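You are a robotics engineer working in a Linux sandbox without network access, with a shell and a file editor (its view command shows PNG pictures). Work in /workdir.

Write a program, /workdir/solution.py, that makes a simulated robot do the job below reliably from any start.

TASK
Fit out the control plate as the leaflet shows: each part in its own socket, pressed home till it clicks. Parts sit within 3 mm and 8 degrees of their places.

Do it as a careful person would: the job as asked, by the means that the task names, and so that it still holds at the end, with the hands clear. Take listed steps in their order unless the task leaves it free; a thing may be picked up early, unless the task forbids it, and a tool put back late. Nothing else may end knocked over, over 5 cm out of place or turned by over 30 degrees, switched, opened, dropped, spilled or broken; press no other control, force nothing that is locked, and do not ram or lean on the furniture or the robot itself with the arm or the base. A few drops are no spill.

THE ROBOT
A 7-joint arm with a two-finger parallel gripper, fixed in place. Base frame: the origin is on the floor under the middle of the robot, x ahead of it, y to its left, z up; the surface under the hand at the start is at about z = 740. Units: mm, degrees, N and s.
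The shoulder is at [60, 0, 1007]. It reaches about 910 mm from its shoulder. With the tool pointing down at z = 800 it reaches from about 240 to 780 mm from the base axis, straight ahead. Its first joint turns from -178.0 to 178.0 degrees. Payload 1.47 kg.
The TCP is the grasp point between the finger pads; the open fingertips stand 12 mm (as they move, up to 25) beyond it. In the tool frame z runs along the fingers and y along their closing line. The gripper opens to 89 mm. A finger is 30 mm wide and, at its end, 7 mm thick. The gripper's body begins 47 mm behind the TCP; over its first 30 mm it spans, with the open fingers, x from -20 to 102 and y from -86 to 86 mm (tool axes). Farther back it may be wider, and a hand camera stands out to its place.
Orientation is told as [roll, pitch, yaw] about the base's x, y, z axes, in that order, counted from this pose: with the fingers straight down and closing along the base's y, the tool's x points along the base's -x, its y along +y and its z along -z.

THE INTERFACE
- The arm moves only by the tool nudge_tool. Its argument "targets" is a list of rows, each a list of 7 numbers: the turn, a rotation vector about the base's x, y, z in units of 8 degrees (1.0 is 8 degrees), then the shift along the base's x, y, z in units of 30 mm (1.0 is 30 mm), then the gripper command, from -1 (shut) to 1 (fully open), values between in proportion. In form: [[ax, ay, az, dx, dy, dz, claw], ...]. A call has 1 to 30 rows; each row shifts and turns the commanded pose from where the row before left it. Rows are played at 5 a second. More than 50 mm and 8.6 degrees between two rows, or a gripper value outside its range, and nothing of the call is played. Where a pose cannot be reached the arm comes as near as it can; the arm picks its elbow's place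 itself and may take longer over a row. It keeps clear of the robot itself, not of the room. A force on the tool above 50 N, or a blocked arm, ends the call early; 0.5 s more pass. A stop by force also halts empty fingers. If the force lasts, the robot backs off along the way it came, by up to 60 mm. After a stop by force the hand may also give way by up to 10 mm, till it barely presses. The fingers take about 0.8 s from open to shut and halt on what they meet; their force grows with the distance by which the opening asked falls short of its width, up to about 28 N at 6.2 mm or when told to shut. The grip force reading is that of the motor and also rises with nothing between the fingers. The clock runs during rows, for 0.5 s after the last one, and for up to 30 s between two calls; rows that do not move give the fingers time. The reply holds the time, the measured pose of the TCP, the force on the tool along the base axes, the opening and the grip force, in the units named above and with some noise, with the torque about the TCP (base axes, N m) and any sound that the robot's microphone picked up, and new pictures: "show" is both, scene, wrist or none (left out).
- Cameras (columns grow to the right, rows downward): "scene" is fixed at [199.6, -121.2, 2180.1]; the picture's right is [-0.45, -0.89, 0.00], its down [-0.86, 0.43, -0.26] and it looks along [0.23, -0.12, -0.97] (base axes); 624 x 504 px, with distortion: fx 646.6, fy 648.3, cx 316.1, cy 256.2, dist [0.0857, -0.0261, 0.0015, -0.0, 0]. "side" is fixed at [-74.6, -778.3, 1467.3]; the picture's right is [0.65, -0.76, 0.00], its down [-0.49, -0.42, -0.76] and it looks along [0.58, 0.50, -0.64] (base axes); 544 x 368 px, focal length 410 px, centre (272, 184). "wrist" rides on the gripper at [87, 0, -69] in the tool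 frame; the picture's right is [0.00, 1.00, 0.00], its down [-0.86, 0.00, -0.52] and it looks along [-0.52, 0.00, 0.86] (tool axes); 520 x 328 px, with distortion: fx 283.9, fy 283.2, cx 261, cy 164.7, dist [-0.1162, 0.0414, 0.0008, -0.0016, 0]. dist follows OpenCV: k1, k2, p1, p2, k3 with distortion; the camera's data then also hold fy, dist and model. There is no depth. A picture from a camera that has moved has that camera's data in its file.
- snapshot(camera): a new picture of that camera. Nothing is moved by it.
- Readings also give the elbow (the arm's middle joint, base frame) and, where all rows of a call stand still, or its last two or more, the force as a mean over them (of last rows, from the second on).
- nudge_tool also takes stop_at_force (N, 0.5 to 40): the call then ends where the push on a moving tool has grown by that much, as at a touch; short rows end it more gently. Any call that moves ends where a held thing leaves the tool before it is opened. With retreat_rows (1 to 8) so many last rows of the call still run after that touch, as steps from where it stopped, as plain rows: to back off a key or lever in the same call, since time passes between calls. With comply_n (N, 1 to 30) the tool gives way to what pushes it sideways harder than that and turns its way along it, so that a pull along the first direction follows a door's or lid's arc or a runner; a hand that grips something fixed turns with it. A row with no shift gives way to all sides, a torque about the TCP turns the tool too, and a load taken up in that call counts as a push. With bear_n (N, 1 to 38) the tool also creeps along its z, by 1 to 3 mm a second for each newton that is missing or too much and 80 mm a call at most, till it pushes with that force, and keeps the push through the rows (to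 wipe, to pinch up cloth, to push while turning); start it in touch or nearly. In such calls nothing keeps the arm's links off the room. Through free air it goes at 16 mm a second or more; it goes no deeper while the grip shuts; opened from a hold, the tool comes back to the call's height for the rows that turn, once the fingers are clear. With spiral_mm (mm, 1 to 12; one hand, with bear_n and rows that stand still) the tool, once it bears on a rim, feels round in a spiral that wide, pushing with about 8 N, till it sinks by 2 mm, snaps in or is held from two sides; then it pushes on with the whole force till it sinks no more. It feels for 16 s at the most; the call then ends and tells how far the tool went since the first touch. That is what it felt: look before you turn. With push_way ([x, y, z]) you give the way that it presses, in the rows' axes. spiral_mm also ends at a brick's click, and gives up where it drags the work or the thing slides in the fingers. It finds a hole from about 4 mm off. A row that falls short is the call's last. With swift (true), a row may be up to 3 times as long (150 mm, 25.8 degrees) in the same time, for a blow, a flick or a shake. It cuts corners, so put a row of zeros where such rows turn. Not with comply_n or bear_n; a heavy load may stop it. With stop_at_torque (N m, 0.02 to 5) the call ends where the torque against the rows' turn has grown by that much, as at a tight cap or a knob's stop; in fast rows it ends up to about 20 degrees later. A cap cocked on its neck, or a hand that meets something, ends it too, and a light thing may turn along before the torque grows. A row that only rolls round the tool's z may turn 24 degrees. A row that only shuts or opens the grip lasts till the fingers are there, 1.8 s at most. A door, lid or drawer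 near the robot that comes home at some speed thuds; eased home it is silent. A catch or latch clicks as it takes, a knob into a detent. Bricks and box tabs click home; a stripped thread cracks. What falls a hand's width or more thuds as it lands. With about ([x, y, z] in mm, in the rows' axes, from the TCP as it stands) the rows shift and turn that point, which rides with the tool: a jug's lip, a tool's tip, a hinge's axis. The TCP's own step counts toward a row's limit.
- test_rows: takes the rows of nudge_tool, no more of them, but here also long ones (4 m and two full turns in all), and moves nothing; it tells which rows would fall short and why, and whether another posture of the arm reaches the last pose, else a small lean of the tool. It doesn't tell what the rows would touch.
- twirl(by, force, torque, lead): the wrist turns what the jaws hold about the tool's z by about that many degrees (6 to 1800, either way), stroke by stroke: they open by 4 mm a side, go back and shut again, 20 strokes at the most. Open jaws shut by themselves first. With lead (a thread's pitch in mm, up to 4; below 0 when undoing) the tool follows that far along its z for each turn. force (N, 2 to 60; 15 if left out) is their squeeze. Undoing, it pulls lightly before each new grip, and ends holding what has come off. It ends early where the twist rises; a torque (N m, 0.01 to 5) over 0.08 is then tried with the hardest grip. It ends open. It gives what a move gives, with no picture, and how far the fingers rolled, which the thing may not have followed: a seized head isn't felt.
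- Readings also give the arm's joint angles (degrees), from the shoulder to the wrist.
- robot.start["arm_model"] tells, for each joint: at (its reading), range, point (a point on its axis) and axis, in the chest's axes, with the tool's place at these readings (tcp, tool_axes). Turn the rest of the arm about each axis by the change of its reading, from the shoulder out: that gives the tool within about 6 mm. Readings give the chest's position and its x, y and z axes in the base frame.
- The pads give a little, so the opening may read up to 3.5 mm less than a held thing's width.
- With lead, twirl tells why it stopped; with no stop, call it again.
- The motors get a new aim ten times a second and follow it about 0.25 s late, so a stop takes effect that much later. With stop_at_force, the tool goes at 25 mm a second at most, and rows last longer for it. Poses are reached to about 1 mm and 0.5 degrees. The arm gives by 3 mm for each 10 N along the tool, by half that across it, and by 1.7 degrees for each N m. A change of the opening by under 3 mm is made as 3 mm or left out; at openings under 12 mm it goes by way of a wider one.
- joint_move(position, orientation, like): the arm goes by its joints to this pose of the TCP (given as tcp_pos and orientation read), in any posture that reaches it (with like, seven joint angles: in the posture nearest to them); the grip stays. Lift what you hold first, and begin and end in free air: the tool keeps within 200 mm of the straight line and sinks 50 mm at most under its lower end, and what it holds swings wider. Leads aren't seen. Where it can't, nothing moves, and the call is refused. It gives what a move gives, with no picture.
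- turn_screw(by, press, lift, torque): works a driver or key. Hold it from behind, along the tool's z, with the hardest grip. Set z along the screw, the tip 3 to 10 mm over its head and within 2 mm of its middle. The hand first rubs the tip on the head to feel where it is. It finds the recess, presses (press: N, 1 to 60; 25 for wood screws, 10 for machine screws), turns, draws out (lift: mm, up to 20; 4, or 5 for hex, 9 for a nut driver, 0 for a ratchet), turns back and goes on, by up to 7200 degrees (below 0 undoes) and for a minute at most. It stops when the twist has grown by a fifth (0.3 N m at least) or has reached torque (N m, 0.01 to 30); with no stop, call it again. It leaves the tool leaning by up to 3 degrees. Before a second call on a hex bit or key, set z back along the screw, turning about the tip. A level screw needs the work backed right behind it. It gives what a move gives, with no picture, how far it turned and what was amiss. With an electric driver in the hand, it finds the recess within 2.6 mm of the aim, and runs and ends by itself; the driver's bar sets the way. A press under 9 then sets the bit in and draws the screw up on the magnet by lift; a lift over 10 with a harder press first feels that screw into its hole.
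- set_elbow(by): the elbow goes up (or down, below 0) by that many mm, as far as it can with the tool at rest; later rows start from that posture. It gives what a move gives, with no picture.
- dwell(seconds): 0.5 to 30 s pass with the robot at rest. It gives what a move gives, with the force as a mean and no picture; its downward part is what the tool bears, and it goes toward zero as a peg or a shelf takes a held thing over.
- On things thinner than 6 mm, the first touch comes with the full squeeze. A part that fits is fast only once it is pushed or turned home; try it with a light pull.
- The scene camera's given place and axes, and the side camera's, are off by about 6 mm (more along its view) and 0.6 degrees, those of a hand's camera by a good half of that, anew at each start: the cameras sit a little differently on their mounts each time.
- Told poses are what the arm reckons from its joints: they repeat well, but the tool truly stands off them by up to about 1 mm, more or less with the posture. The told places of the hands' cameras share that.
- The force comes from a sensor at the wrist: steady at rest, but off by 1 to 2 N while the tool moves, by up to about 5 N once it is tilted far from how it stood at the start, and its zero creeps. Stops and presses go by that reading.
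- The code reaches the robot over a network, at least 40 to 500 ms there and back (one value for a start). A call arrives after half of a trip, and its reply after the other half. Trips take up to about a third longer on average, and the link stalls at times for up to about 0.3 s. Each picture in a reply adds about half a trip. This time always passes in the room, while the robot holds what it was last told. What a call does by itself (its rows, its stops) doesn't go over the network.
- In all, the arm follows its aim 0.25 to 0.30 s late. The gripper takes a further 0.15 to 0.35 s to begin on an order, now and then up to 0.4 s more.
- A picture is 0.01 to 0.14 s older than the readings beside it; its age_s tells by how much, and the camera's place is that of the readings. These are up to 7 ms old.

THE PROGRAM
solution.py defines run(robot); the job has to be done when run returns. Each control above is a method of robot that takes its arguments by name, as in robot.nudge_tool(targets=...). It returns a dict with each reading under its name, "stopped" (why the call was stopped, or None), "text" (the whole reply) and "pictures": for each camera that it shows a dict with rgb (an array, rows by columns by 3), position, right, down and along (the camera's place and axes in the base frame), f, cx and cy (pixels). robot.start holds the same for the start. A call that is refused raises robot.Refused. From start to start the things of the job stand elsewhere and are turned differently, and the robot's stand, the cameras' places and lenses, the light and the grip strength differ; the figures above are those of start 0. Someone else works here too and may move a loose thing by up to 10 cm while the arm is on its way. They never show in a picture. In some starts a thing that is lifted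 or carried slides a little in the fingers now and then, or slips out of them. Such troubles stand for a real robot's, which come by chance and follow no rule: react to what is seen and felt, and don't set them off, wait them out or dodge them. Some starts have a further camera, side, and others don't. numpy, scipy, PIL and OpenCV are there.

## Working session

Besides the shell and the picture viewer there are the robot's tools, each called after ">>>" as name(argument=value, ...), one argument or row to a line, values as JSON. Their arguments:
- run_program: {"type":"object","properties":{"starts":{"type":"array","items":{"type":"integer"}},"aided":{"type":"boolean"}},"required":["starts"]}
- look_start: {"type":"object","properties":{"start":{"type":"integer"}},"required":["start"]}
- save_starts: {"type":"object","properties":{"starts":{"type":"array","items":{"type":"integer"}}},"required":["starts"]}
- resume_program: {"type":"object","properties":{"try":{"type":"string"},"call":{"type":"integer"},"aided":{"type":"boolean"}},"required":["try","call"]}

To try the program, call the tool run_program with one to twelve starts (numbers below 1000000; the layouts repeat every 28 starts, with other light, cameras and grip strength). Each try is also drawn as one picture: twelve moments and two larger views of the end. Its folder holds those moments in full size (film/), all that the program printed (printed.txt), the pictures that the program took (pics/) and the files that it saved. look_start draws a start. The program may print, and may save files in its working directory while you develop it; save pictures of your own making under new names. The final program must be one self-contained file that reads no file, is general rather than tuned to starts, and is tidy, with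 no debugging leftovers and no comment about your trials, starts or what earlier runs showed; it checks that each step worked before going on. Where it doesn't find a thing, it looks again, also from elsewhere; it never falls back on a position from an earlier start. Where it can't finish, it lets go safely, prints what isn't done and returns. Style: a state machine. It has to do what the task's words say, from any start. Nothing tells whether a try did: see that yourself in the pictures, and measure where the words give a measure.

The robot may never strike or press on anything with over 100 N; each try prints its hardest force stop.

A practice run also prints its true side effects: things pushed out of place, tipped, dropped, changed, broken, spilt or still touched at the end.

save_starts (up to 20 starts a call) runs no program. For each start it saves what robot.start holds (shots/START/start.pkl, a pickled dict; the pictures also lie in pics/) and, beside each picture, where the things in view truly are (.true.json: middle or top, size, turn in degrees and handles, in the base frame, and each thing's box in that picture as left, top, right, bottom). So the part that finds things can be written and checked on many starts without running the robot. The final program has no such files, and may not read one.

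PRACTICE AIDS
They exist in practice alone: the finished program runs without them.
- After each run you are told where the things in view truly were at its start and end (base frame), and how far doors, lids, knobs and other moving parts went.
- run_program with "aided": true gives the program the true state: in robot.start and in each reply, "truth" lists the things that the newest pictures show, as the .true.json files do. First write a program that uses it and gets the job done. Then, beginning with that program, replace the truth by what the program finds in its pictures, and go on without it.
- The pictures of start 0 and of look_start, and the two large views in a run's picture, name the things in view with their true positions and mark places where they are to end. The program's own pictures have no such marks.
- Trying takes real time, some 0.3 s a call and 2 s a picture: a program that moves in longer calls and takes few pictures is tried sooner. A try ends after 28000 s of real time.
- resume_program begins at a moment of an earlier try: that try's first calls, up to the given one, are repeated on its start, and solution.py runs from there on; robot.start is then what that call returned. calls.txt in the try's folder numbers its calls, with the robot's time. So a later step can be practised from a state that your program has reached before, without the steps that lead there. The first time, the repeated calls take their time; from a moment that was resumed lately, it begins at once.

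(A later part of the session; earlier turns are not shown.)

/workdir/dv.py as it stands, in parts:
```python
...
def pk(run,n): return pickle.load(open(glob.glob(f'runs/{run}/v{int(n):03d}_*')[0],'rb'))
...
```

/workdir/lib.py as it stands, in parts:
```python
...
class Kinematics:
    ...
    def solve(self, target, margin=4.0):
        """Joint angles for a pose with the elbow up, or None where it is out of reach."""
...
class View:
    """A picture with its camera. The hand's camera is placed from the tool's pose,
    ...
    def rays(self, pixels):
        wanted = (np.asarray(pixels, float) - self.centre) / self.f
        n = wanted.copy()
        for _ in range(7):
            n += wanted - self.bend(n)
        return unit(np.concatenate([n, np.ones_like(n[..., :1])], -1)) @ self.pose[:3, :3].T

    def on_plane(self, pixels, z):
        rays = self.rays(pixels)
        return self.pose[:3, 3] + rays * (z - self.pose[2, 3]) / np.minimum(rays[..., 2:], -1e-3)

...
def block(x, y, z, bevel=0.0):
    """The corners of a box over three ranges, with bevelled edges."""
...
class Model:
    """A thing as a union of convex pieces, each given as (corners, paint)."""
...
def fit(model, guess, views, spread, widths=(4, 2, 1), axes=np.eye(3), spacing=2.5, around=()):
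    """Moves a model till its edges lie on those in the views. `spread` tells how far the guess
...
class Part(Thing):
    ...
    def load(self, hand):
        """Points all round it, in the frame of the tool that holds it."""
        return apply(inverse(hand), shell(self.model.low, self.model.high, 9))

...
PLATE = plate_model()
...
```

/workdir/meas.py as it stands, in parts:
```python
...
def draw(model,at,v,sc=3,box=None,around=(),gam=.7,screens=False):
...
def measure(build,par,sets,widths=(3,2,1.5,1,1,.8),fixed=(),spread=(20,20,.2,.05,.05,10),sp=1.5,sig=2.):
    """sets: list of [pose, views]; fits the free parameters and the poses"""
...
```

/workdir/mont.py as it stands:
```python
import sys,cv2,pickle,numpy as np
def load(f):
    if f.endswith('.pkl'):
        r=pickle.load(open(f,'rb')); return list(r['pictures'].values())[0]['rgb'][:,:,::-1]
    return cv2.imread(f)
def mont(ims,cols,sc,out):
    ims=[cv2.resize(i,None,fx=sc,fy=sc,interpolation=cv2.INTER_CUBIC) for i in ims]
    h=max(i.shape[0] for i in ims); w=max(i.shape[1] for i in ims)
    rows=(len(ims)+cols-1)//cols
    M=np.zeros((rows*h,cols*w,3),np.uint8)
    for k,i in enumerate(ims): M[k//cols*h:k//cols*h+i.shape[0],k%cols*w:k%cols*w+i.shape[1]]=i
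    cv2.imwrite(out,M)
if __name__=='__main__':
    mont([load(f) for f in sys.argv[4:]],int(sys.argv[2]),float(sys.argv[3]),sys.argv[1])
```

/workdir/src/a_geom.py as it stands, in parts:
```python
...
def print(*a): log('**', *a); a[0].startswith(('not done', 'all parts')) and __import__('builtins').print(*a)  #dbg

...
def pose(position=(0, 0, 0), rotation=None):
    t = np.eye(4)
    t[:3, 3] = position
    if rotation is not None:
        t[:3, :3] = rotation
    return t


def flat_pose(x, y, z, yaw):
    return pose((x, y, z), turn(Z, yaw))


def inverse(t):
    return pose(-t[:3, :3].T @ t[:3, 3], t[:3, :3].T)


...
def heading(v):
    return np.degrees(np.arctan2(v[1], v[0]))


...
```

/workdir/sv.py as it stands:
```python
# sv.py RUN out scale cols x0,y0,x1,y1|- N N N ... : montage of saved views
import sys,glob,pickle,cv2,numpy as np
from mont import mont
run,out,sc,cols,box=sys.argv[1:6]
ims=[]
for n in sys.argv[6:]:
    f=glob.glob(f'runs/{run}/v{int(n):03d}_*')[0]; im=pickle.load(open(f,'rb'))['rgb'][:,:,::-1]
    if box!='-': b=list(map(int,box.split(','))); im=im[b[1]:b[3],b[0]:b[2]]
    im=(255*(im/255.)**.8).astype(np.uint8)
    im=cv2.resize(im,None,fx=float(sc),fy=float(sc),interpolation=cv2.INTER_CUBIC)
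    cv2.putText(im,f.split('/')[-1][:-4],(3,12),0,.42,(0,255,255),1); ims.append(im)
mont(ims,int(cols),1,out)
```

View /tmp/m.png

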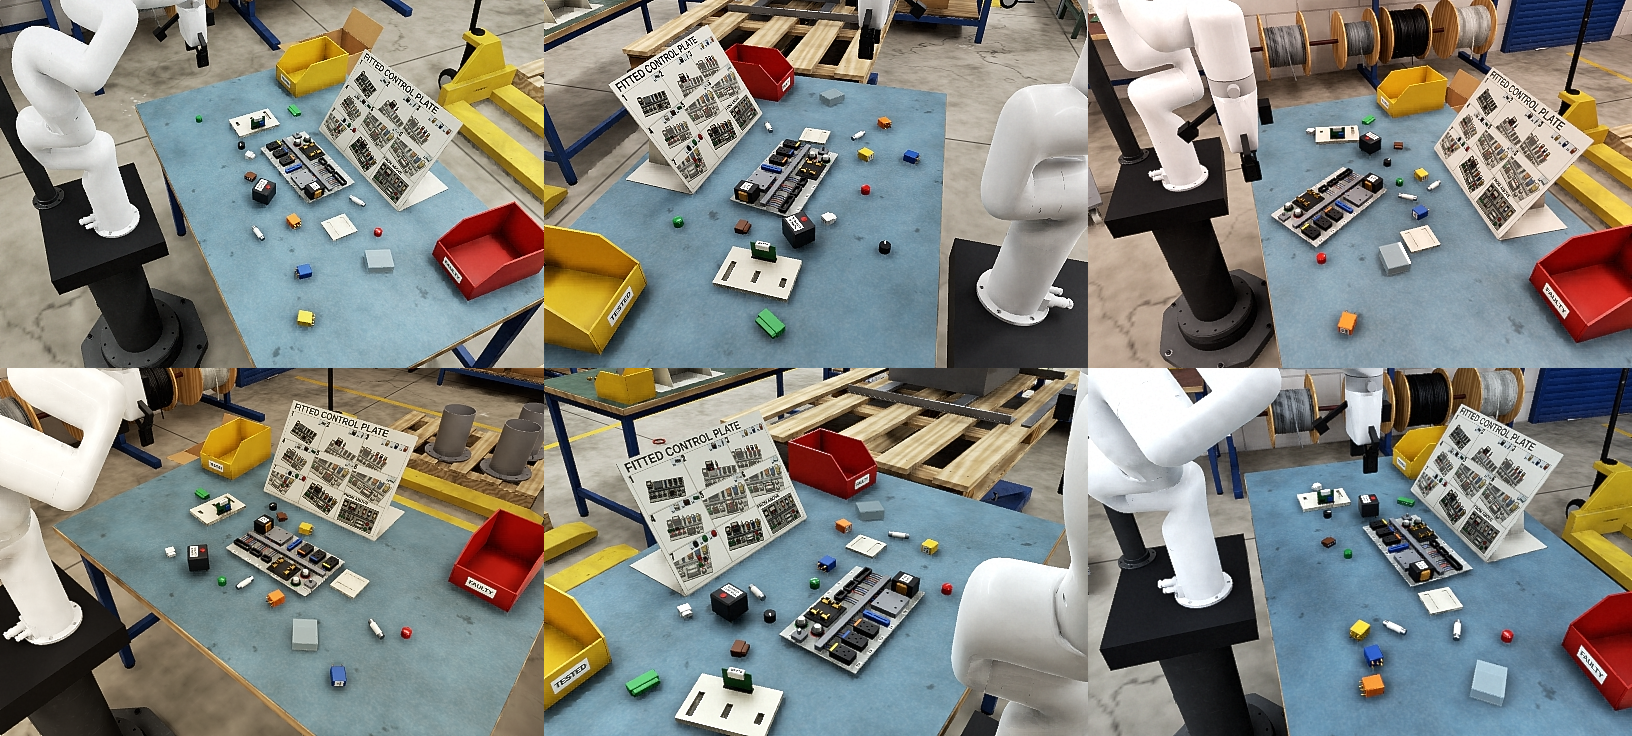

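```bash
cd /workdir && python3 mont.py /tmp/m.png 7 0.42 $(for s in $(seq 0 27); do echo shots/$s/pics/000_scene.png; done); cat meas.py | head -70; sed -n 1,276p src/e_model.py
```

```text
from calib0 import *
from mont import mont
def mkview(p,m=np.eye(4)):
    v=View(p,p['tool'],m); v.screens=[(fingers_model(p['opening']),p['tool'])]; return v
def draw(model,at,v,sc=3,box=None,around=(),gam=.7,screens=False):
    o=Outline(model,at,v,2,2.5,around)
    if box is None and len(o.points): box=np.r_[np.maximum(o.pixels.min(0)-12,0),o.pixels.max(0)+12].astype(int)
    if box is None: box=[0,0,v.width,v.height]
    im=v.rgb[box[1]:box[3],box[0]:box[2],::-1]; im=(255*(im/255.)**gam).astype(np.uint8)
    if sc>20: sc=sc/max(im.shape[:2])
    im=cv2.resize(im,None,fx=sc,fy=sc,interpolation=cv2.INTER_CUBIC)
    if len(o.points):
      for u,s in zip(o.pixels,o.support()): cv2.circle(im,tuple((((u-box[:2]+.5)*sc-.5)*16).round().astype(int)),16,(0,255,0) if s>.4 else (0,0,255),-1,cv2.LINE_AA,4)
    return im
def measure(build,par,sets,widths=(3,2,1.5,1,1,.8),fixed=(),spread=(20,20,.2,.05,.05,10),sp=1.5,sig=2.):
    """sets: list of [pose, views]; fits the free parameters and the poses"""
    par=dict(par); names=[n for n in par if n not in fixed]; n=len(names); tot=np.zeros(n+6*len(sets)); start=[s[0] for s in sets]
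    pr=np.r_[np.full(n,1/sig**2),np.tile(stiffness(spread),len(sets))]
    for width in widths:
        M=Model(build(par)); D=np.array([(np.vstack([q[0] for q in build({**par,k:par[k]+.01})])-M.corners)/.01 for k in names])
        O=[];L=[]
        for i,(at,views) in enumerate(sets):
            for v in views:
                o=Outline(M,at,v,np.ceil(2.2*width+1),sp)
                if not len(o.points): continue
                d=D[:,o.ends[:,0]]*(1-o.share)+D[:,o.ends[:,1]]*o.share
                l=np.zeros((len(o.points),len(tot))); l[:,:n]=np.einsum('pij,ij->ip',d,o.gradient@at[:3,:3]); l[:,n+6*i:n+6*i+6]=o.lever(pose(at[:3,3]))
                # each view may sway
                O.append(o);L.append(l)
        step=np.zeros(len(tot)); sw=np.zeros((len(O),3))
        for w in np.geomspace(width,.6*width,8):
            A=np.diag(pr); b=-pr*(tot+step); keep=[]
            for j,(o,l) in enumerate(zip(O,L)):
                g=o.gradient; off,f=o.pull(l@step+g@sw[j],w)
                C=np.linalg.inv((g.T*f)@g+np.eye(3)/.06**2); Bm=(l.T*f)@g; c=g.T@(f*off)-sw[j]/.06**2
                A+=(l.T*f)@l-Bm@C@Bm.T; b+=l.T@(f*off)-Bm@C@c; keep.append((C,Bm,c))
            dx=np.linalg.solve(A,b); step+=dx
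            for j,(C,Bm,c) in enumerate(keep): sw[j]+=C@(c-Bm.T@dx)
        tot+=step
        for k,s in zip(names,step): par[k]+=s
        for i,s in enumerate(sets): fr=pose(start[i][:3,3]); s[0]=fr@twist(tot[n+6*i:n+6*i+6])@inverse(fr)@start[i]
    sd=np.sqrt(np.diag(np.linalg.inv(A)))
    print('  '.join(f'{k}={par[k]:.2f}'+('?' if s>.15 else '') for k,s in zip(names,sd)))
    return par
# ------------------------------------------------------------------ solid models and their fit to pictures

def block(x, y, z, bevel=0.0):
    """The corners of a box over three ranges, with bevelled edges."""
    low, high = np.array([x, y, z], float).T
    corners = np.array(list(itertools.product((-1, 1), repeat=3)))
    if not bevel:
        return (low + high) / 2 + corners * (high - low) / 2
    return np.vstack([(low + high) / 2 + corners * ((high - low) / 2 - bevel * (1 - axis)) for axis in np.eye(3)])


def span(middle, size):
    return middle - size / 2, middle + size / 2


def lathe(x, y, profile, sides=24):
    """The corners of a round solid with an upright axis, from (radius, height) pairs."""
    a = np.arange(sides) * 2 * np.pi / sides
    return np.vstack([np.column_stack([x + r * np.cos(a), y + r * np.sin(a), z + 0 * a]) for r, z in profile])


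def prism(outline, z):
    return np.array([(x, y, h) for h in z for x, y in outline], float)


class Model:
    """A thing as a union of convex pieces, each given as (corners, paint)."""

    def __init__(self, pieces):
        self.pieces = pieces
        self.corners = np.vstack([p[0] for p in pieces])
        planes, paints, edges, self.first_face, base = [], [], [], [], 0
        for corners, paint in pieces:
            hull = ConvexHull(corners)
            same = np.abs(hull.equations[:, None] - hull.equations[None]).max(2) < 1e-5
            kept, face = np.unique(same.argmax(1), return_inverse=True)
            face = face + len(planes)
            self.first_face.append(len(planes))
            planes.extend(hull.equations[kept])
            paints.extend([PAINTS.index(paint)] * len(kept))
            for i, (triangle, neighbours) in enumerate(zip(hull.simplices, hull.neighbors)):
                for k, j in enumerate(neighbours):
                    if face[i] < face[j]:
                        edges.append((*(np.delete(triangle, k) + base), face[i], face[j]))
            base += len(corners)
        self.planes, self.paints, self.edges = np.array(planes), np.array(paints), np.array(edges)
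        self.first_face.append(len(planes))
        self.low, self.high = self.corners.min(0), self.corners.max(0)
        self.middle = (self.low + self.high) / 2
        self.balls = np.array([(*p[0].mean(0), np.linalg.norm(p[0] - p[0].mean(0), axis=1).max()) for p in pieces])
        self.hull = self.corners[ConvexHull(self.corners).vertices]

    def skin(self):
        """Points on the outer surface: their places, normals, paints and the areas they stand for.
        A small white mark counts for more than its area."""
        random, found = np.random.default_rng(0), []
        hulls = [ConvexHull(corners) for corners, _ in self.pieces]
        total = sum(hull.area for hull in hulls)
        for hull, (corners, paint) in zip(hulls, self.pieces):
            area = hull.area * (5 if paint == "white" and hull.volume < 20 else 1)
            count = int(14 + 460 * area / total)
            a, b, c = corners[hull.simplices].transpose(1, 0, 2)
            areas = np.cumsum(np.linalg.norm(np.cross(b - a, c - a), axis=1))
            k = np.searchsorted(areas, (np.arange(count) + 0.5) / count * areas[-1])
            share = random.dirichlet(np.ones(3), count)
            points, normals = np.einsum("ij,jik->ik", share, [a[k], b[k], c[k]]), hull.equations[k, :3]
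            probes = np.column_stack([points + 0.04 * normals, np.ones(count)])
            bare = np.all([(probes @ other.equations.T).max(1) > 0 for other in hulls], axis=0)
            found.append(np.column_stack([points, normals, np.tile((PAINTS.index(paint), area / count), (count, 1))])[bare])
        found = np.vstack(found)
        return found[:, :3], found[:, 3:6], found[:, 6].astype(int), found[:, 7]

    def box(self, at):
        return at @ pose(self.middle), (self.high - self.low) / 2

    def boxes(self, at):
        return [(at @ pose((c.min(0) + c.max(0)) / 2), np.ptp(c, axis=0) / 2)
                for c, _ in self.pieces if np.ptp(c, axis=0).min() > 1]

    def cast(self, at, origin, rays):
        """How far each ray goes till it meets the model at this pose, and which face it meets."""
        origin, rays = apply(inverse(at), origin), rays @ at[:3, :3]
        depth, face = np.full(len(rays), np.inf), np.full(len(rays), -1)
        to_balls = self.balls[:, :3] - origin
        near = (to_balls ** 2).sum(1)[:, None] - (to_balls @ rays.T) ** 2 < self.balls[:, 3:] ** 2
        heights = self.planes[:, :3] @ origin + self.planes[:, 3]
        for k in np.flatnonzero(near.any(1)):
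            a, b = self.first_face[k:k + 2]
            chosen = np.flatnonzero(near[k])
            slope = self.planes[a:b, :3] @ rays[chosen].T + 1e-12
            reach = -heights[a:b, None] / slope
            entries = np.where(slope < 0, reach, -np.inf)
            entry = entries.max(0)
            hit = (entry < np.where(slope > 0, reach, np.inf).min(0)) & (entry > 0) & (entry < depth[chosen])
            depth[chosen[hit]] = entry[hit]
            face[chosen[hit]] = a + entries[:, hit].argmax(0)
        return depth, face


def trace(view, things, pixels):
    """What the pixels show of the (model, pose) pairs: depth, which thing, paint and normal."""
    rays = view.rays(pixels)
    depth, which = np.full(len(rays), np.inf), np.full(len(rays), -1)
    paint, normal = np.zeros(len(rays), int), np.tile(Z, (len(rays), 1))
    for k, (model, at) in enumerate(things):
        d, face = model.cast(at, view.pose[:3, 3], rays)
        hit = d < depth
        depth[hit], which[hit], paint[hit] = d[hit], k, model.paints[face[hit]]
        normal[hit] = model.planes[face[hit], :3] @ at[:3, :3].T
    return depth, which, paint, normal


class Outline:
    """Points on a model's visible edges in a view, and the picture's edges across each of them."""

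    def __init__(self, model, at, view, reach, spacing=2.5, around=()):
        eye = apply(inverse(at), view.pose[:3, 3])
        facing = model.planes[:, :3] @ eye + model.planes[:, 3] > 0
        e = model.edges
        sharp = (model.planes[e[:, 2], :3] * model.planes[e[:, 3], :3]).sum(1) < 0.85
        e = e[(facing[e[:, 2]] != facing[e[:, 3]]) | (facing[e[:, 2]] & sharp)]
        a, b = model.corners[e[:, 0]], model.corners[e[:, 1]]
        lengths = np.linalg.norm(view.project(apply(at, a)) - view.project(apply(at, b)), axis=1).clip(0, 900)
        total = np.cumsum(lengths)
        marks = np.arange(spacing / 2, total[-1], spacing)
        k = np.searchsorted(total, marks)
        self.ends, self.share = e[k, :2], (1 - (total[k] - marks) / lengths[k])[:, None]
        self.local = a[k] + (b[k] - a[k]) * self.share
        self.points = apply(at, self.local)
        self.pixels = view.project(self.points)
        self.along = unit(view.project(self.points + 0.2 * unit(b - a)[k] @ at[:3, :3].T) - self.pixels)
        self.keep(view.inside(self.pixels, 4) & (apply(inverse(view.pose), self.points)[:, 2] > 20))
        if len(self.points):
            self.judge(model, at, view, around)
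        self.view = view
        if len(self.points):
            self.search(view, reach)

    def keep(self, chosen):
        for name, value in list(vars(self).items()):
            setattr(self, name, value[chosen])

    def judge(self, model, at, view, around):
        """Keeps the points that are in sight and part two unlike surfaces."""
        self.across = self.along @ np.array([[0, 1.0], [-1, 0]])
        probes = self.pixels + np.array([0, -1.3, 1.3])[:, None, None] * self.across
        things = [(model, at), *view.screens, *around]
        depth, which, paint, normal = trace(view, things, probes.reshape(-1, 2))
        colour = (PAINT_COLOURS[paint] * shade(paint, normal[:, 2])[:, None]).reshape(3, -1, 3)
        depth, which, paint, normal = (v.reshape(3, len(self.points), *v.shape[1:]) for v in (depth, which, paint, normal))
        distance = np.linalg.norm(self.points - view.pose[:3, 3], axis=1)
        crease = paint[1] == paint[2]
        unlike = ~crease | ((normal[1] * normal[2]).sum(1) < 0.85)
        hidden = (depth[0] < distance - 0.6) | ((which > 0) & (depth < distance - 3)).any(0)
        self.step = colour[2] - colour[1]
        contrast = np.linalg.norm(self.step, axis=1)
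        self.trust = np.where(crease, 0.3, np.clip(contrast / 50, 0.5, 1))
        self.sureness = np.where(crease, 0.3, np.clip(contrast / 70, 0, 0.95)) * view.light
        self.keep(unlike & ~hidden & (which[1:] == 0).any(0))

    def search(self, view, reach):
        """Finds the steps of colour along each point's normal: their places and strengths."""
        s = np.arange(-reach - 1, reach + 1.01, 0.5)
        line = self.pixels[:, None] + s[:, None] * self.across[:, None]
        profile = sum(view.sample(line + t * self.along[:, None]) for t in (-1, 0, 1)) / 3
        slope = profile[:, 2:] - profile[:, :-2]
        size = np.linalg.norm(slope, axis=2) + 1e-6
        agree = (slope @ unit(self.step)[:, :, None])[..., 0] / size
        left, mid, right = size[:, :-2], size[:, 1:-1], size[:, 2:]
        peak = (mid > left) & (mid >= right)
        self.places = s[2:-2] + 0.25 * (left - right) / np.minimum(left - 2 * mid + right, -1e-6) * peak
        strength = mid ** 2 / (mid ** 2 + 7.0 ** 2) * np.sqrt(mid / mid.max(1, keepdims=True))
        self.strengths = peak * strength * (1 - self.sureness[:, None] * np.clip(0.7 - agree[:, 1:-1], 0, 1))
        self.gradient = np.column_stack(
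            [((view.project(self.points + 0.1 * axis) - self.pixels) * self.across).sum(1) for axis in np.eye(3)]) / 0.1

    def pull(self, moved, width):
        """For each point, moved by so many pixels: how far it is drawn on, and how firmly."""
        off = self.places - moved[:, None]
        weights = self.strengths * np.exp(-0.5 * (off / width) ** 2)
        total = weights.sum(1)
        return (weights * off).sum(1) / (total + 1e-9), self.trust * total / (total + 0.15)

    def support(self, width=0.9):
        """For each point, how well the picture bears it out."""
        return (self.strengths * np.exp(-0.5 * (self.places / width) ** 2)).max(1)

    def lever(self, frame):
        """How each point's offset changes with a small motion along and about this frame's axes."""
        g = self.gradient @ frame[:3, :3]
        return np.hstack([g, np.cross(apply(inverse(frame), self.points), g)])


@dataclass
class Fit:
    pose: np.ndarray
    support: float
    points: int


def small_motion(t):
    return np.concatenate([t[:3, 3], np.radians(turn_vector(t[:3, :3]))])


def stiffness(spread):
    return 1 / np.concatenate([spread[:3], np.radians(spread[3:])]) ** 2


def rate(model, at, views, spacing=2.5, around=()):
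    outlines = [o for o in (Outline(model, at, v, 2, spacing, around) for v in views) if len(o.points)]
    trust = sum(o.trust.sum() for o in outlines)
    return Fit(at, sum(o.trust @ o.support() for o in outlines) / (trust + 3), sum(len(o.points) for o in outlines))


def fit(model, guess, views, spread, widths=(4, 2, 1), axes=np.eye(3), spacing=2.5, around=()):
    """Moves a model till its edges lie on those in the views. `spread` tells how far the guess
    may be off along and about `axes` (mm, degrees), `widths` how far each round searches (pixels)."""
    frame, moved, prior = pose(apply(guess, model.middle), axes), np.zeros(6), stiffness(spread)
    at = guess
    for width in widths:
        outlines = [Outline(model, at, v, np.ceil(2.2 * width + 1), spacing, around) for v in views]
        outlines = [o for o in outlines if len(o.points)]
        levers = [o.lever(shifted(frame, axes @ moved[:3])) for o in outlines]
        step = np.zeros(6)
        for w in np.geomspace(width, 0.6 * width, 7):
            matrix, vector = np.diag(prior), -prior * (moved + step)
            for outline, lever in zip(outlines, levers):
                off, firmness = outline.pull(lever @ step, w)
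                matrix += (lever.T * firmness) @ lever
                vector += lever.T @ (firmness * off)
            step += np.linalg.solve(matrix, vector)
        moved += step
        at = frame @ twist(moved) @ inverse(frame) @ guess
    return rate(model, at, views, spacing, around)


def fit_mount(model, at, views, mount, widths=(6, 4, 2.5, 1.5, 1, 1)):
    """Fits the place of the hand's camera together with the pose of a model that lies level."""
    count = 12 + 3 * len(views)
    prior = np.concatenate([stiffness((4, 4, 4, 0.6, 0.6, 0.6)), stiffness((30, 30, 8, 0.1, 0.1, 10)),
                            np.full(count - 12, 1 / 0.06 ** 2)])
    state = np.concatenate([small_motion(mount), np.zeros(count - 6)])
    start = at
    for width in widths:
        outlines, levers = [], []
        for k, view in enumerate(views):
            outline = Outline(model, at, view, np.ceil(2.2 * width + 1), 4.0)
            if len(outline.points):
                lever = np.zeros((len(outline.points), count))
                lever[:, :6], lever[:, 6:12] = -outline.lever(view.pose), outline.lever(at)
                lever[:, 12 + 3 * k:15 + 3 * k] = -outline.gradient
                outlines.append(outline)
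                levers.append(lever)
        step = np.zeros(count)
        for w in np.geomspace(width, 0.6 * width, 7):
            matrix, vector = np.diag(prior), -prior * (state + step)
            for outline, lever in zip(outlines, levers):
                off, firmness = outline.pull(lever @ step, w)
                matrix += (lever.T * firmness) @ lever
                vector += lever.T @ (firmness * off)
            step += np.linalg.solve(matrix, vector)
        state += step
        mount, at = twist(state[:6]), start @ twist(state[6:12])
        for view, sway in zip(views, state[12:].reshape(-1, 3)):
            view.pose = shifted(view.told @ mount, sway)
    return mount, rate(model, at, views, 4.0)


def fingers_model(opening):
    tip, y = tip_reach(opening), opening / 2
    pad = block((-15.3, 15.3), (y, y + 7.3), (tip - 46, tip + 0.3))
    back = block((-8, 8), (y + 7, y + 15), (tip - 46, tip - 10))
    link = np.vstack([block((-16, 16), (y - 1, y + 18), (tip - 52, tip - 40)),
                      block((-16, 16), (12, 60 + 0.33 * opening), (-70, -50))])
    return Model([(piece * (1, side, 1), "finger") for side in (1, -1) for piece in (pad, back, link)])
```

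View /tmp/m.png

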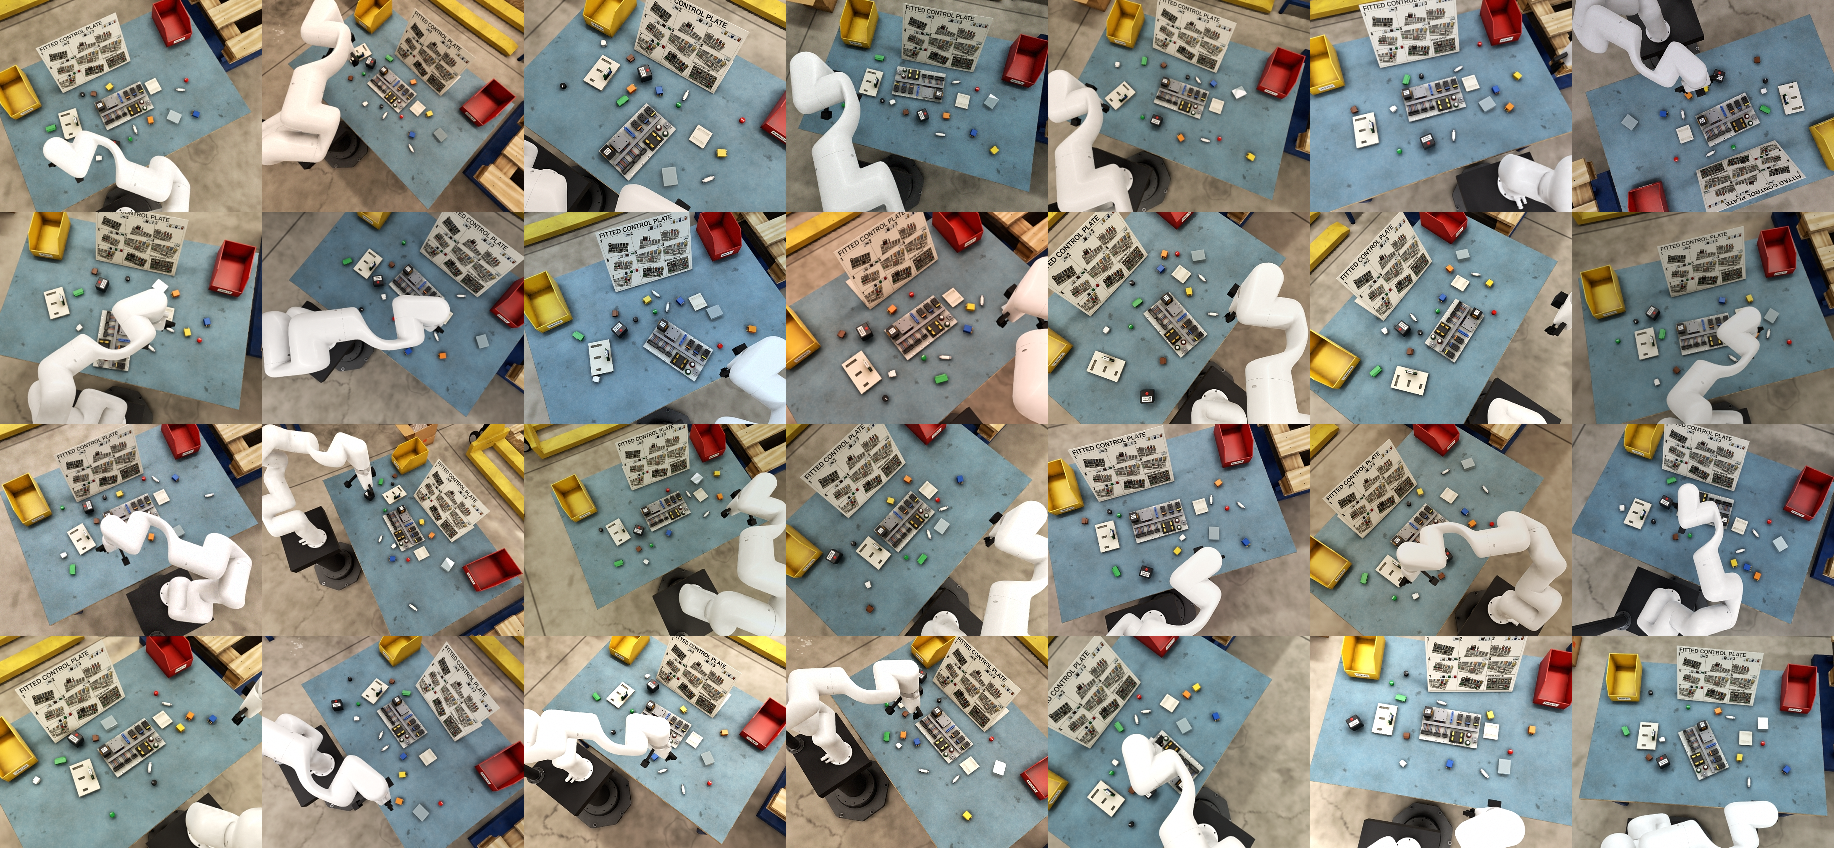

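```bash
cd /workdir && timeout 100 python3 sv.py 014_start9 /tmp/m.png 1.15 3 - 1 3 4 5 7 8; ls runs/014_start9 | head -14
```

```text
calls.txt
film
film.png
log.txt
pics
printed.txt
solution.py
trace.txt
v001_survey_scene.pkl
v002_survey_wrist.pkl
v003_survey_wrist.pkl
v004_survey_wrist.pkl
v005_survey_scene.pkl
v006_survey_wrist.pkl
```

View /tmp/m.png

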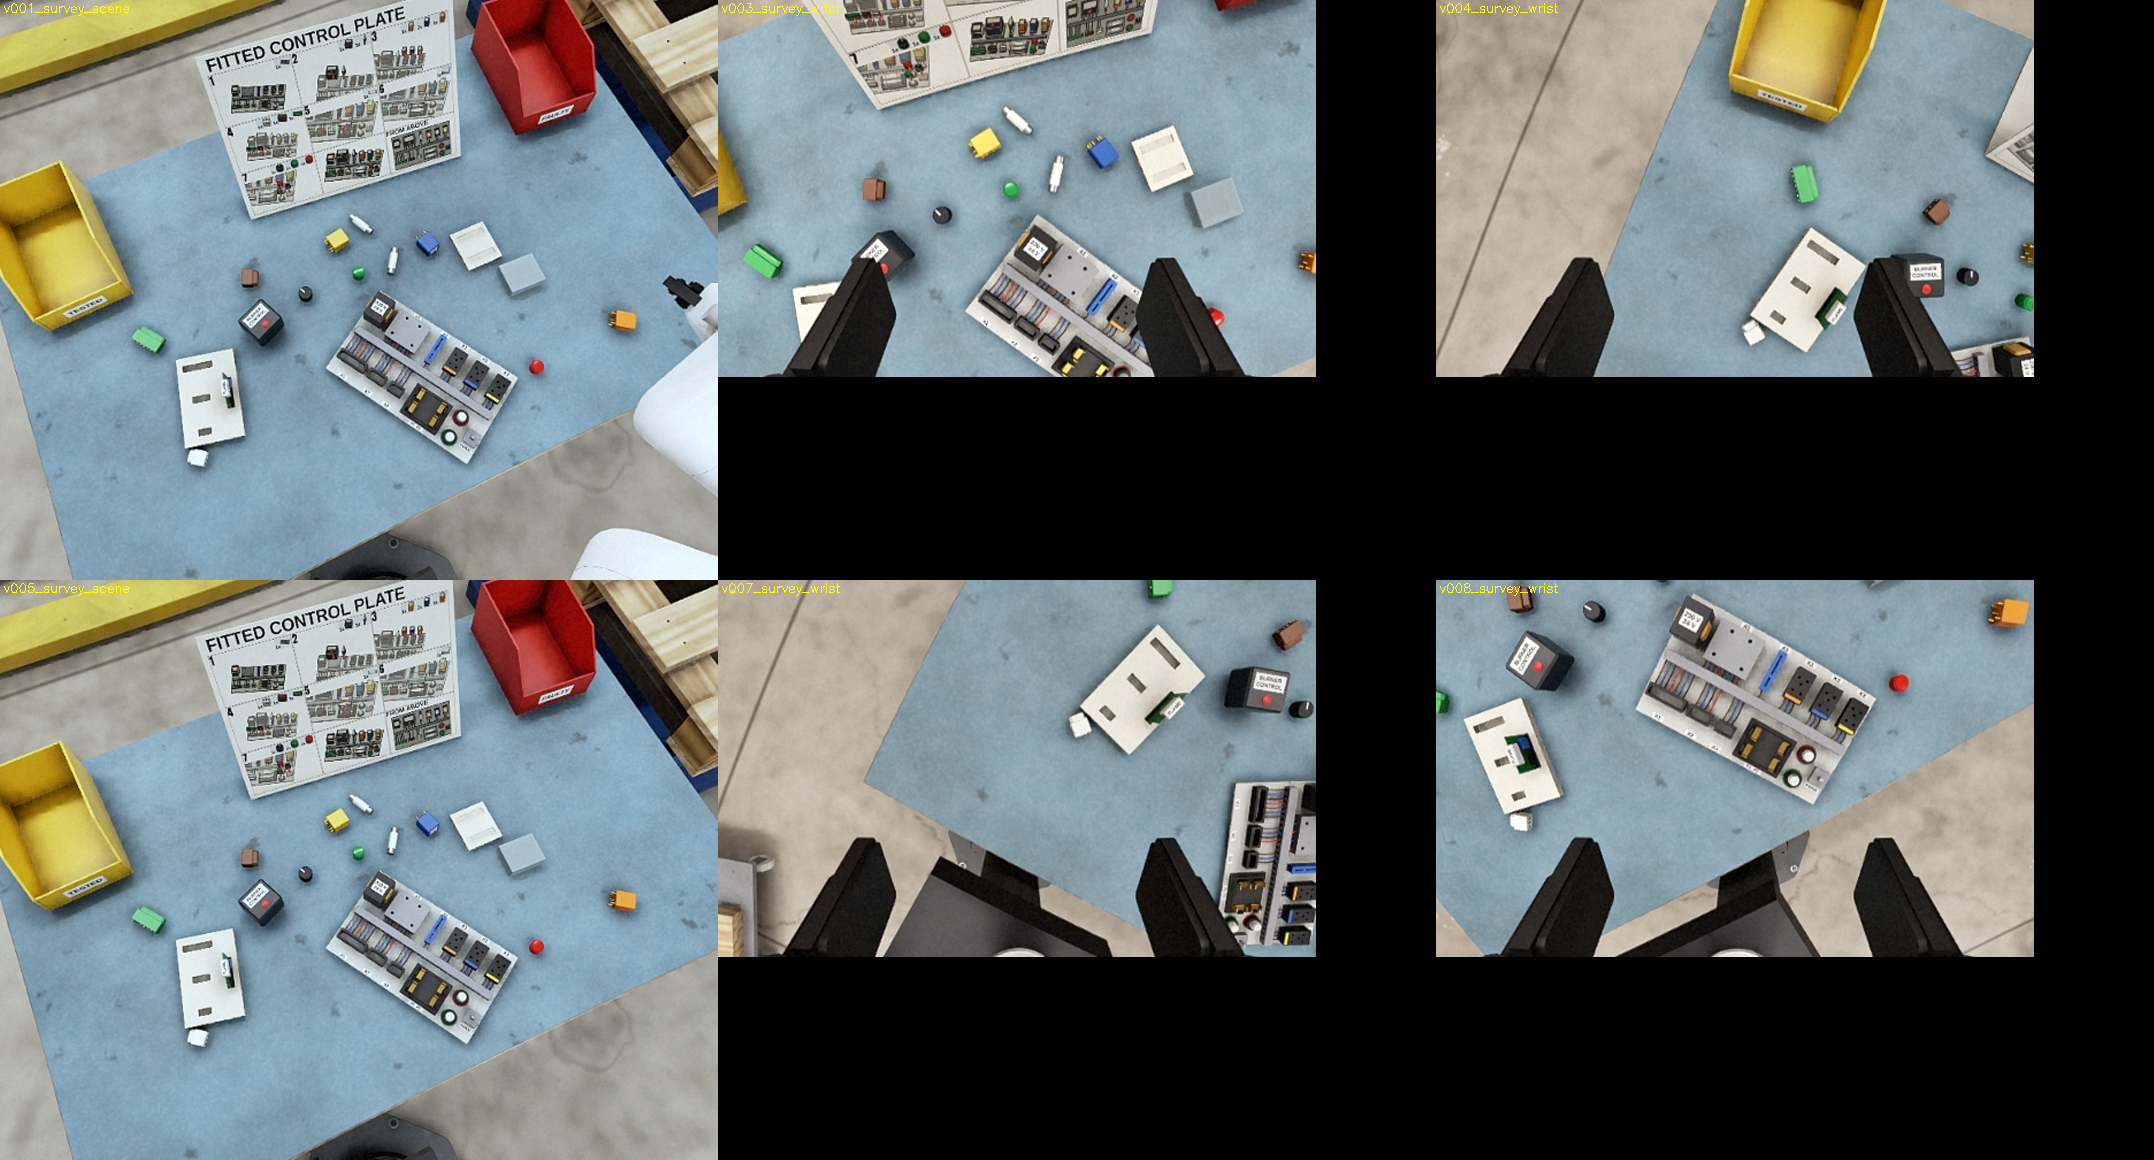

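```bash
cd /workdir && cat > fx1.py <<'E'
from dv import *
run='014_start9'; p=pk(run,20); S=pickle.load(open('shots/9/start.pkl','rb'))
sc=View(pk(run,1)); sd=View(S['pictures']['side'])
def tri(a,b):
    A=np.zeros((3,3));B=np.zeros(3)
    for v,u in((sc,np.array(a)/1.15),(sd,np.array(b)-(1088,0))):
        r=v.rays(u); M=np.eye(3)-np.outer(r,r); A+=M; B+=M@v.pose[:3,3]
    return np.linalg.solve(A,B)
tl,bl,br=tri((196,55),(1487,61)),tri((251,219),(1434,166)),tri((461,157),(1501,240))
print(tl,bl,br,np.linalg.norm(tl-bl),np.linalg.norm(br-bl),np.degrees(np.arcsin((tl-bl)[2]/np.linalg.norm(tl-bl))))
print('yellow front',[sc.on_plane(np.array(u)/1.15,740) for u in((52,333),(131,302))])
print('red front',[sc.on_plane(np.array(u)/1.15,740) for u in((519,135),(591,115))])
E
timeout 100 python3 fx1.py; python3 - <<'E'
import cv2
a=cv2.imread('/workdir/shots/9/pics/000_side.png'); b=cv2.imread('/workdir/shots/0/pics/000_side.png'); c=cv2.imread('/workdir/shots/12/pics/000_side.png')
import numpy as np
f=lambda i,x,y:cv2.resize(i[y:y+130,x:x+150],None,fx=3.5,fy=3.5,interpolation=cv2.INTER_CUBIC)
cv2.imwrite('/tmp/m.png',np.hstack([f(a,394,200),f(b,394,130),f(c,215,30)]))
E
```

```text
[ 966.67 -102.73 1019.02] [862.46 -84.31 659.36] [ 793.99 -508.86  732.95] 374.89654822454924 436.28963120656044 73.60447325365301
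yellow front [array([774.15, 306.85, 740.  ]), array([771.25, 168.  , 740.  ])]
red front [array([ 778.23, -627.73,  740.  ]), array([ 756.81, -775.85,  740.  ])]
```

View /tmp/m.png

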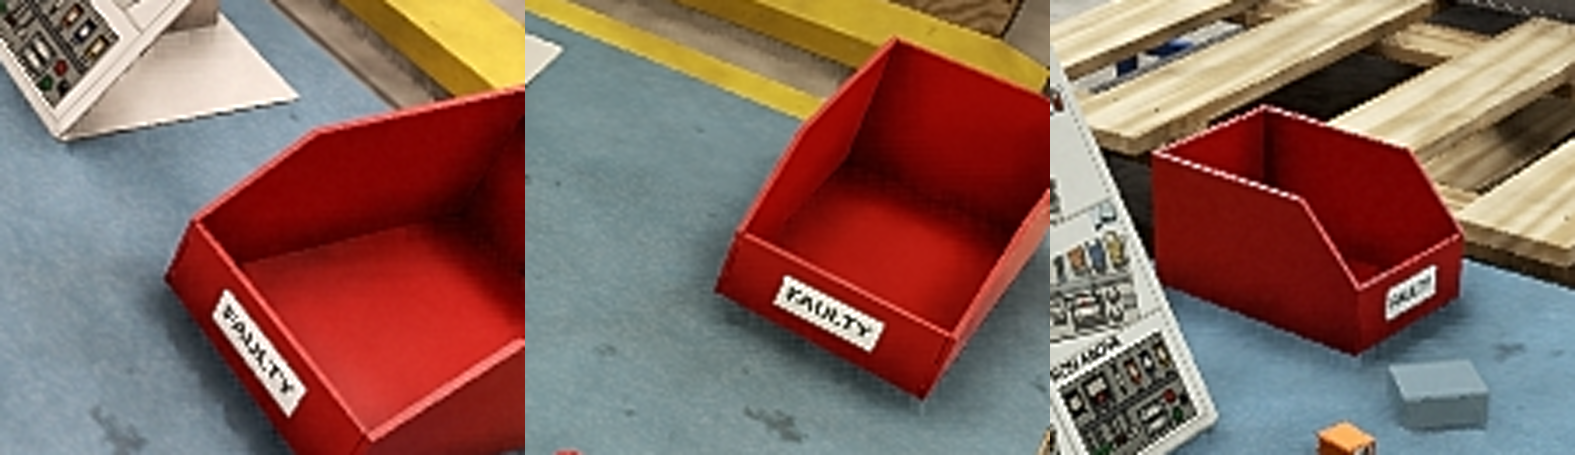

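```bash
cd /workdir && cat >> fx1.py <<'E'
bl,br=sc.on_plane(np.array((251,219))/1.15,741),sc.on_plane(np.array((461,157))/1.15,741); print(bl,br,np.linalg.norm(bl-br))
V=[vw(dict(pk(run,n),mount=p['mount'])) for n in (1,2,3,4,6)]+[sd]
room,_=rm(run,p)
for v in V:
    if v.tool is None:
        seen=fit(PLATE,room.plate,[v],(15,15,.1,.01,.01,.7),(7,4,2,1)).pose; v.pose=room.plate@inverse(seen)@v.pose
def leaf(q):
    w=q['w']/2
    return [(np.array([(x,y,z) for y in(-w,w) for x,z in((0,0),(q['d'],q['h']),(q['d']+3,q['h']-2),(q['b'],0))]),'ivory')]
def leaf(q):
    w=q['w']/2
    return [(np.array([(x,y,z) for y in(-w,w) for x,z in((0,3),(q['d'],q['h']),(q['d']+3,q['h']-2),(3,0))]),'ivory'),(block((0,q['b']),(-w,w),(0,3)),'ivory')]
at=flat_pose(*((bl+br)/2)[:2],room.bench,heading(bl-br)-90)
sets=[[at,V]]
par=measure(leaf,dict(w=425,d=140,h=272,b=170),sets,(8,6,4,3,2,1.5,1),sig=20,sp=3)
print(sets[0][0][:3,3],heading(sets[0][0][:3,0]))
ims=[draw(Model(leaf(par)),sets[0][0],v,420) for v in (V[0],V[2],V[5])]
def binm(paint):
    return lambda q:[(np.array([(x,y,z) for y in(-q['w']/2,q['w']/2) for x,z in((0,0),(0,q['f']),(q['c'],q['h']),(q['l'],q['h']),(q['l'],0))]),paint)]
for paint,a,b in(('yellow',(774,307),(771,168)),('red',(778,-628),(757,-776))):
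    a,b=np.array(a),np.array(b); sets=[[flat_pose(*(a+b)/2,room.bench,heading(a-b)-90),V]]
    par=measure(binm(paint),dict(w=150,f=55,c=70,h=125,l=230),sets,(8,6,4,3,2,1.5,1),sig=20,sp=3)
    print(sets[0][0][:3,3],heading(sets[0][0][:3,0]))
    ims+=[draw(Model(binm(paint)(par)),sets[0][0],v,420) for v in (V[0],V[3] if paint=='yellow' else V[1],V[5])]
ims=[np.pad(i,((0,425-i.shape[0]),(0,425-i.shape[1]),(0,0))) for i in ims]
cv2.imwrite('/tmp/m.png',np.vstack([np.hstack(ims[k:k+3]) for k in(0,3,6)]))
E
timeout 200 python3 fx1.py
```

```text
[ 966.67 -102.73 1019.02] [862.46 -84.31 659.36] [ 793.99 -508.86  732.95] 374.89654822454924 436.28963120656044 73.60447325365301
yellow front [array([774.15, 306.85, 740.  ]), array([771.25, 168.  , 740.  ])]
red front [array([ 778.23, -627.73,  740.  ]), array([ 756.81, -775.85,  740.  ])]
[832.95 -84.4  741.  ] [ 783.12 -502.64  741.  ] 421.1937528109083
w=417.72?  d=128.34?  h=243.51?  b=186.11?
[ 811.56 -299.05  740.9 ] -5.866883143213375
w=150.24?  f=64.88?  c=58.37?  h=119.73?  l=224.04?
[780.62 223.97 740.22] 3.505176515855079
w=144.42?  f=60.28?  c=54.93?  h=126.74?  l=221.05?
[ 780.37 -700.1   740.43] -4.007257686502532
```

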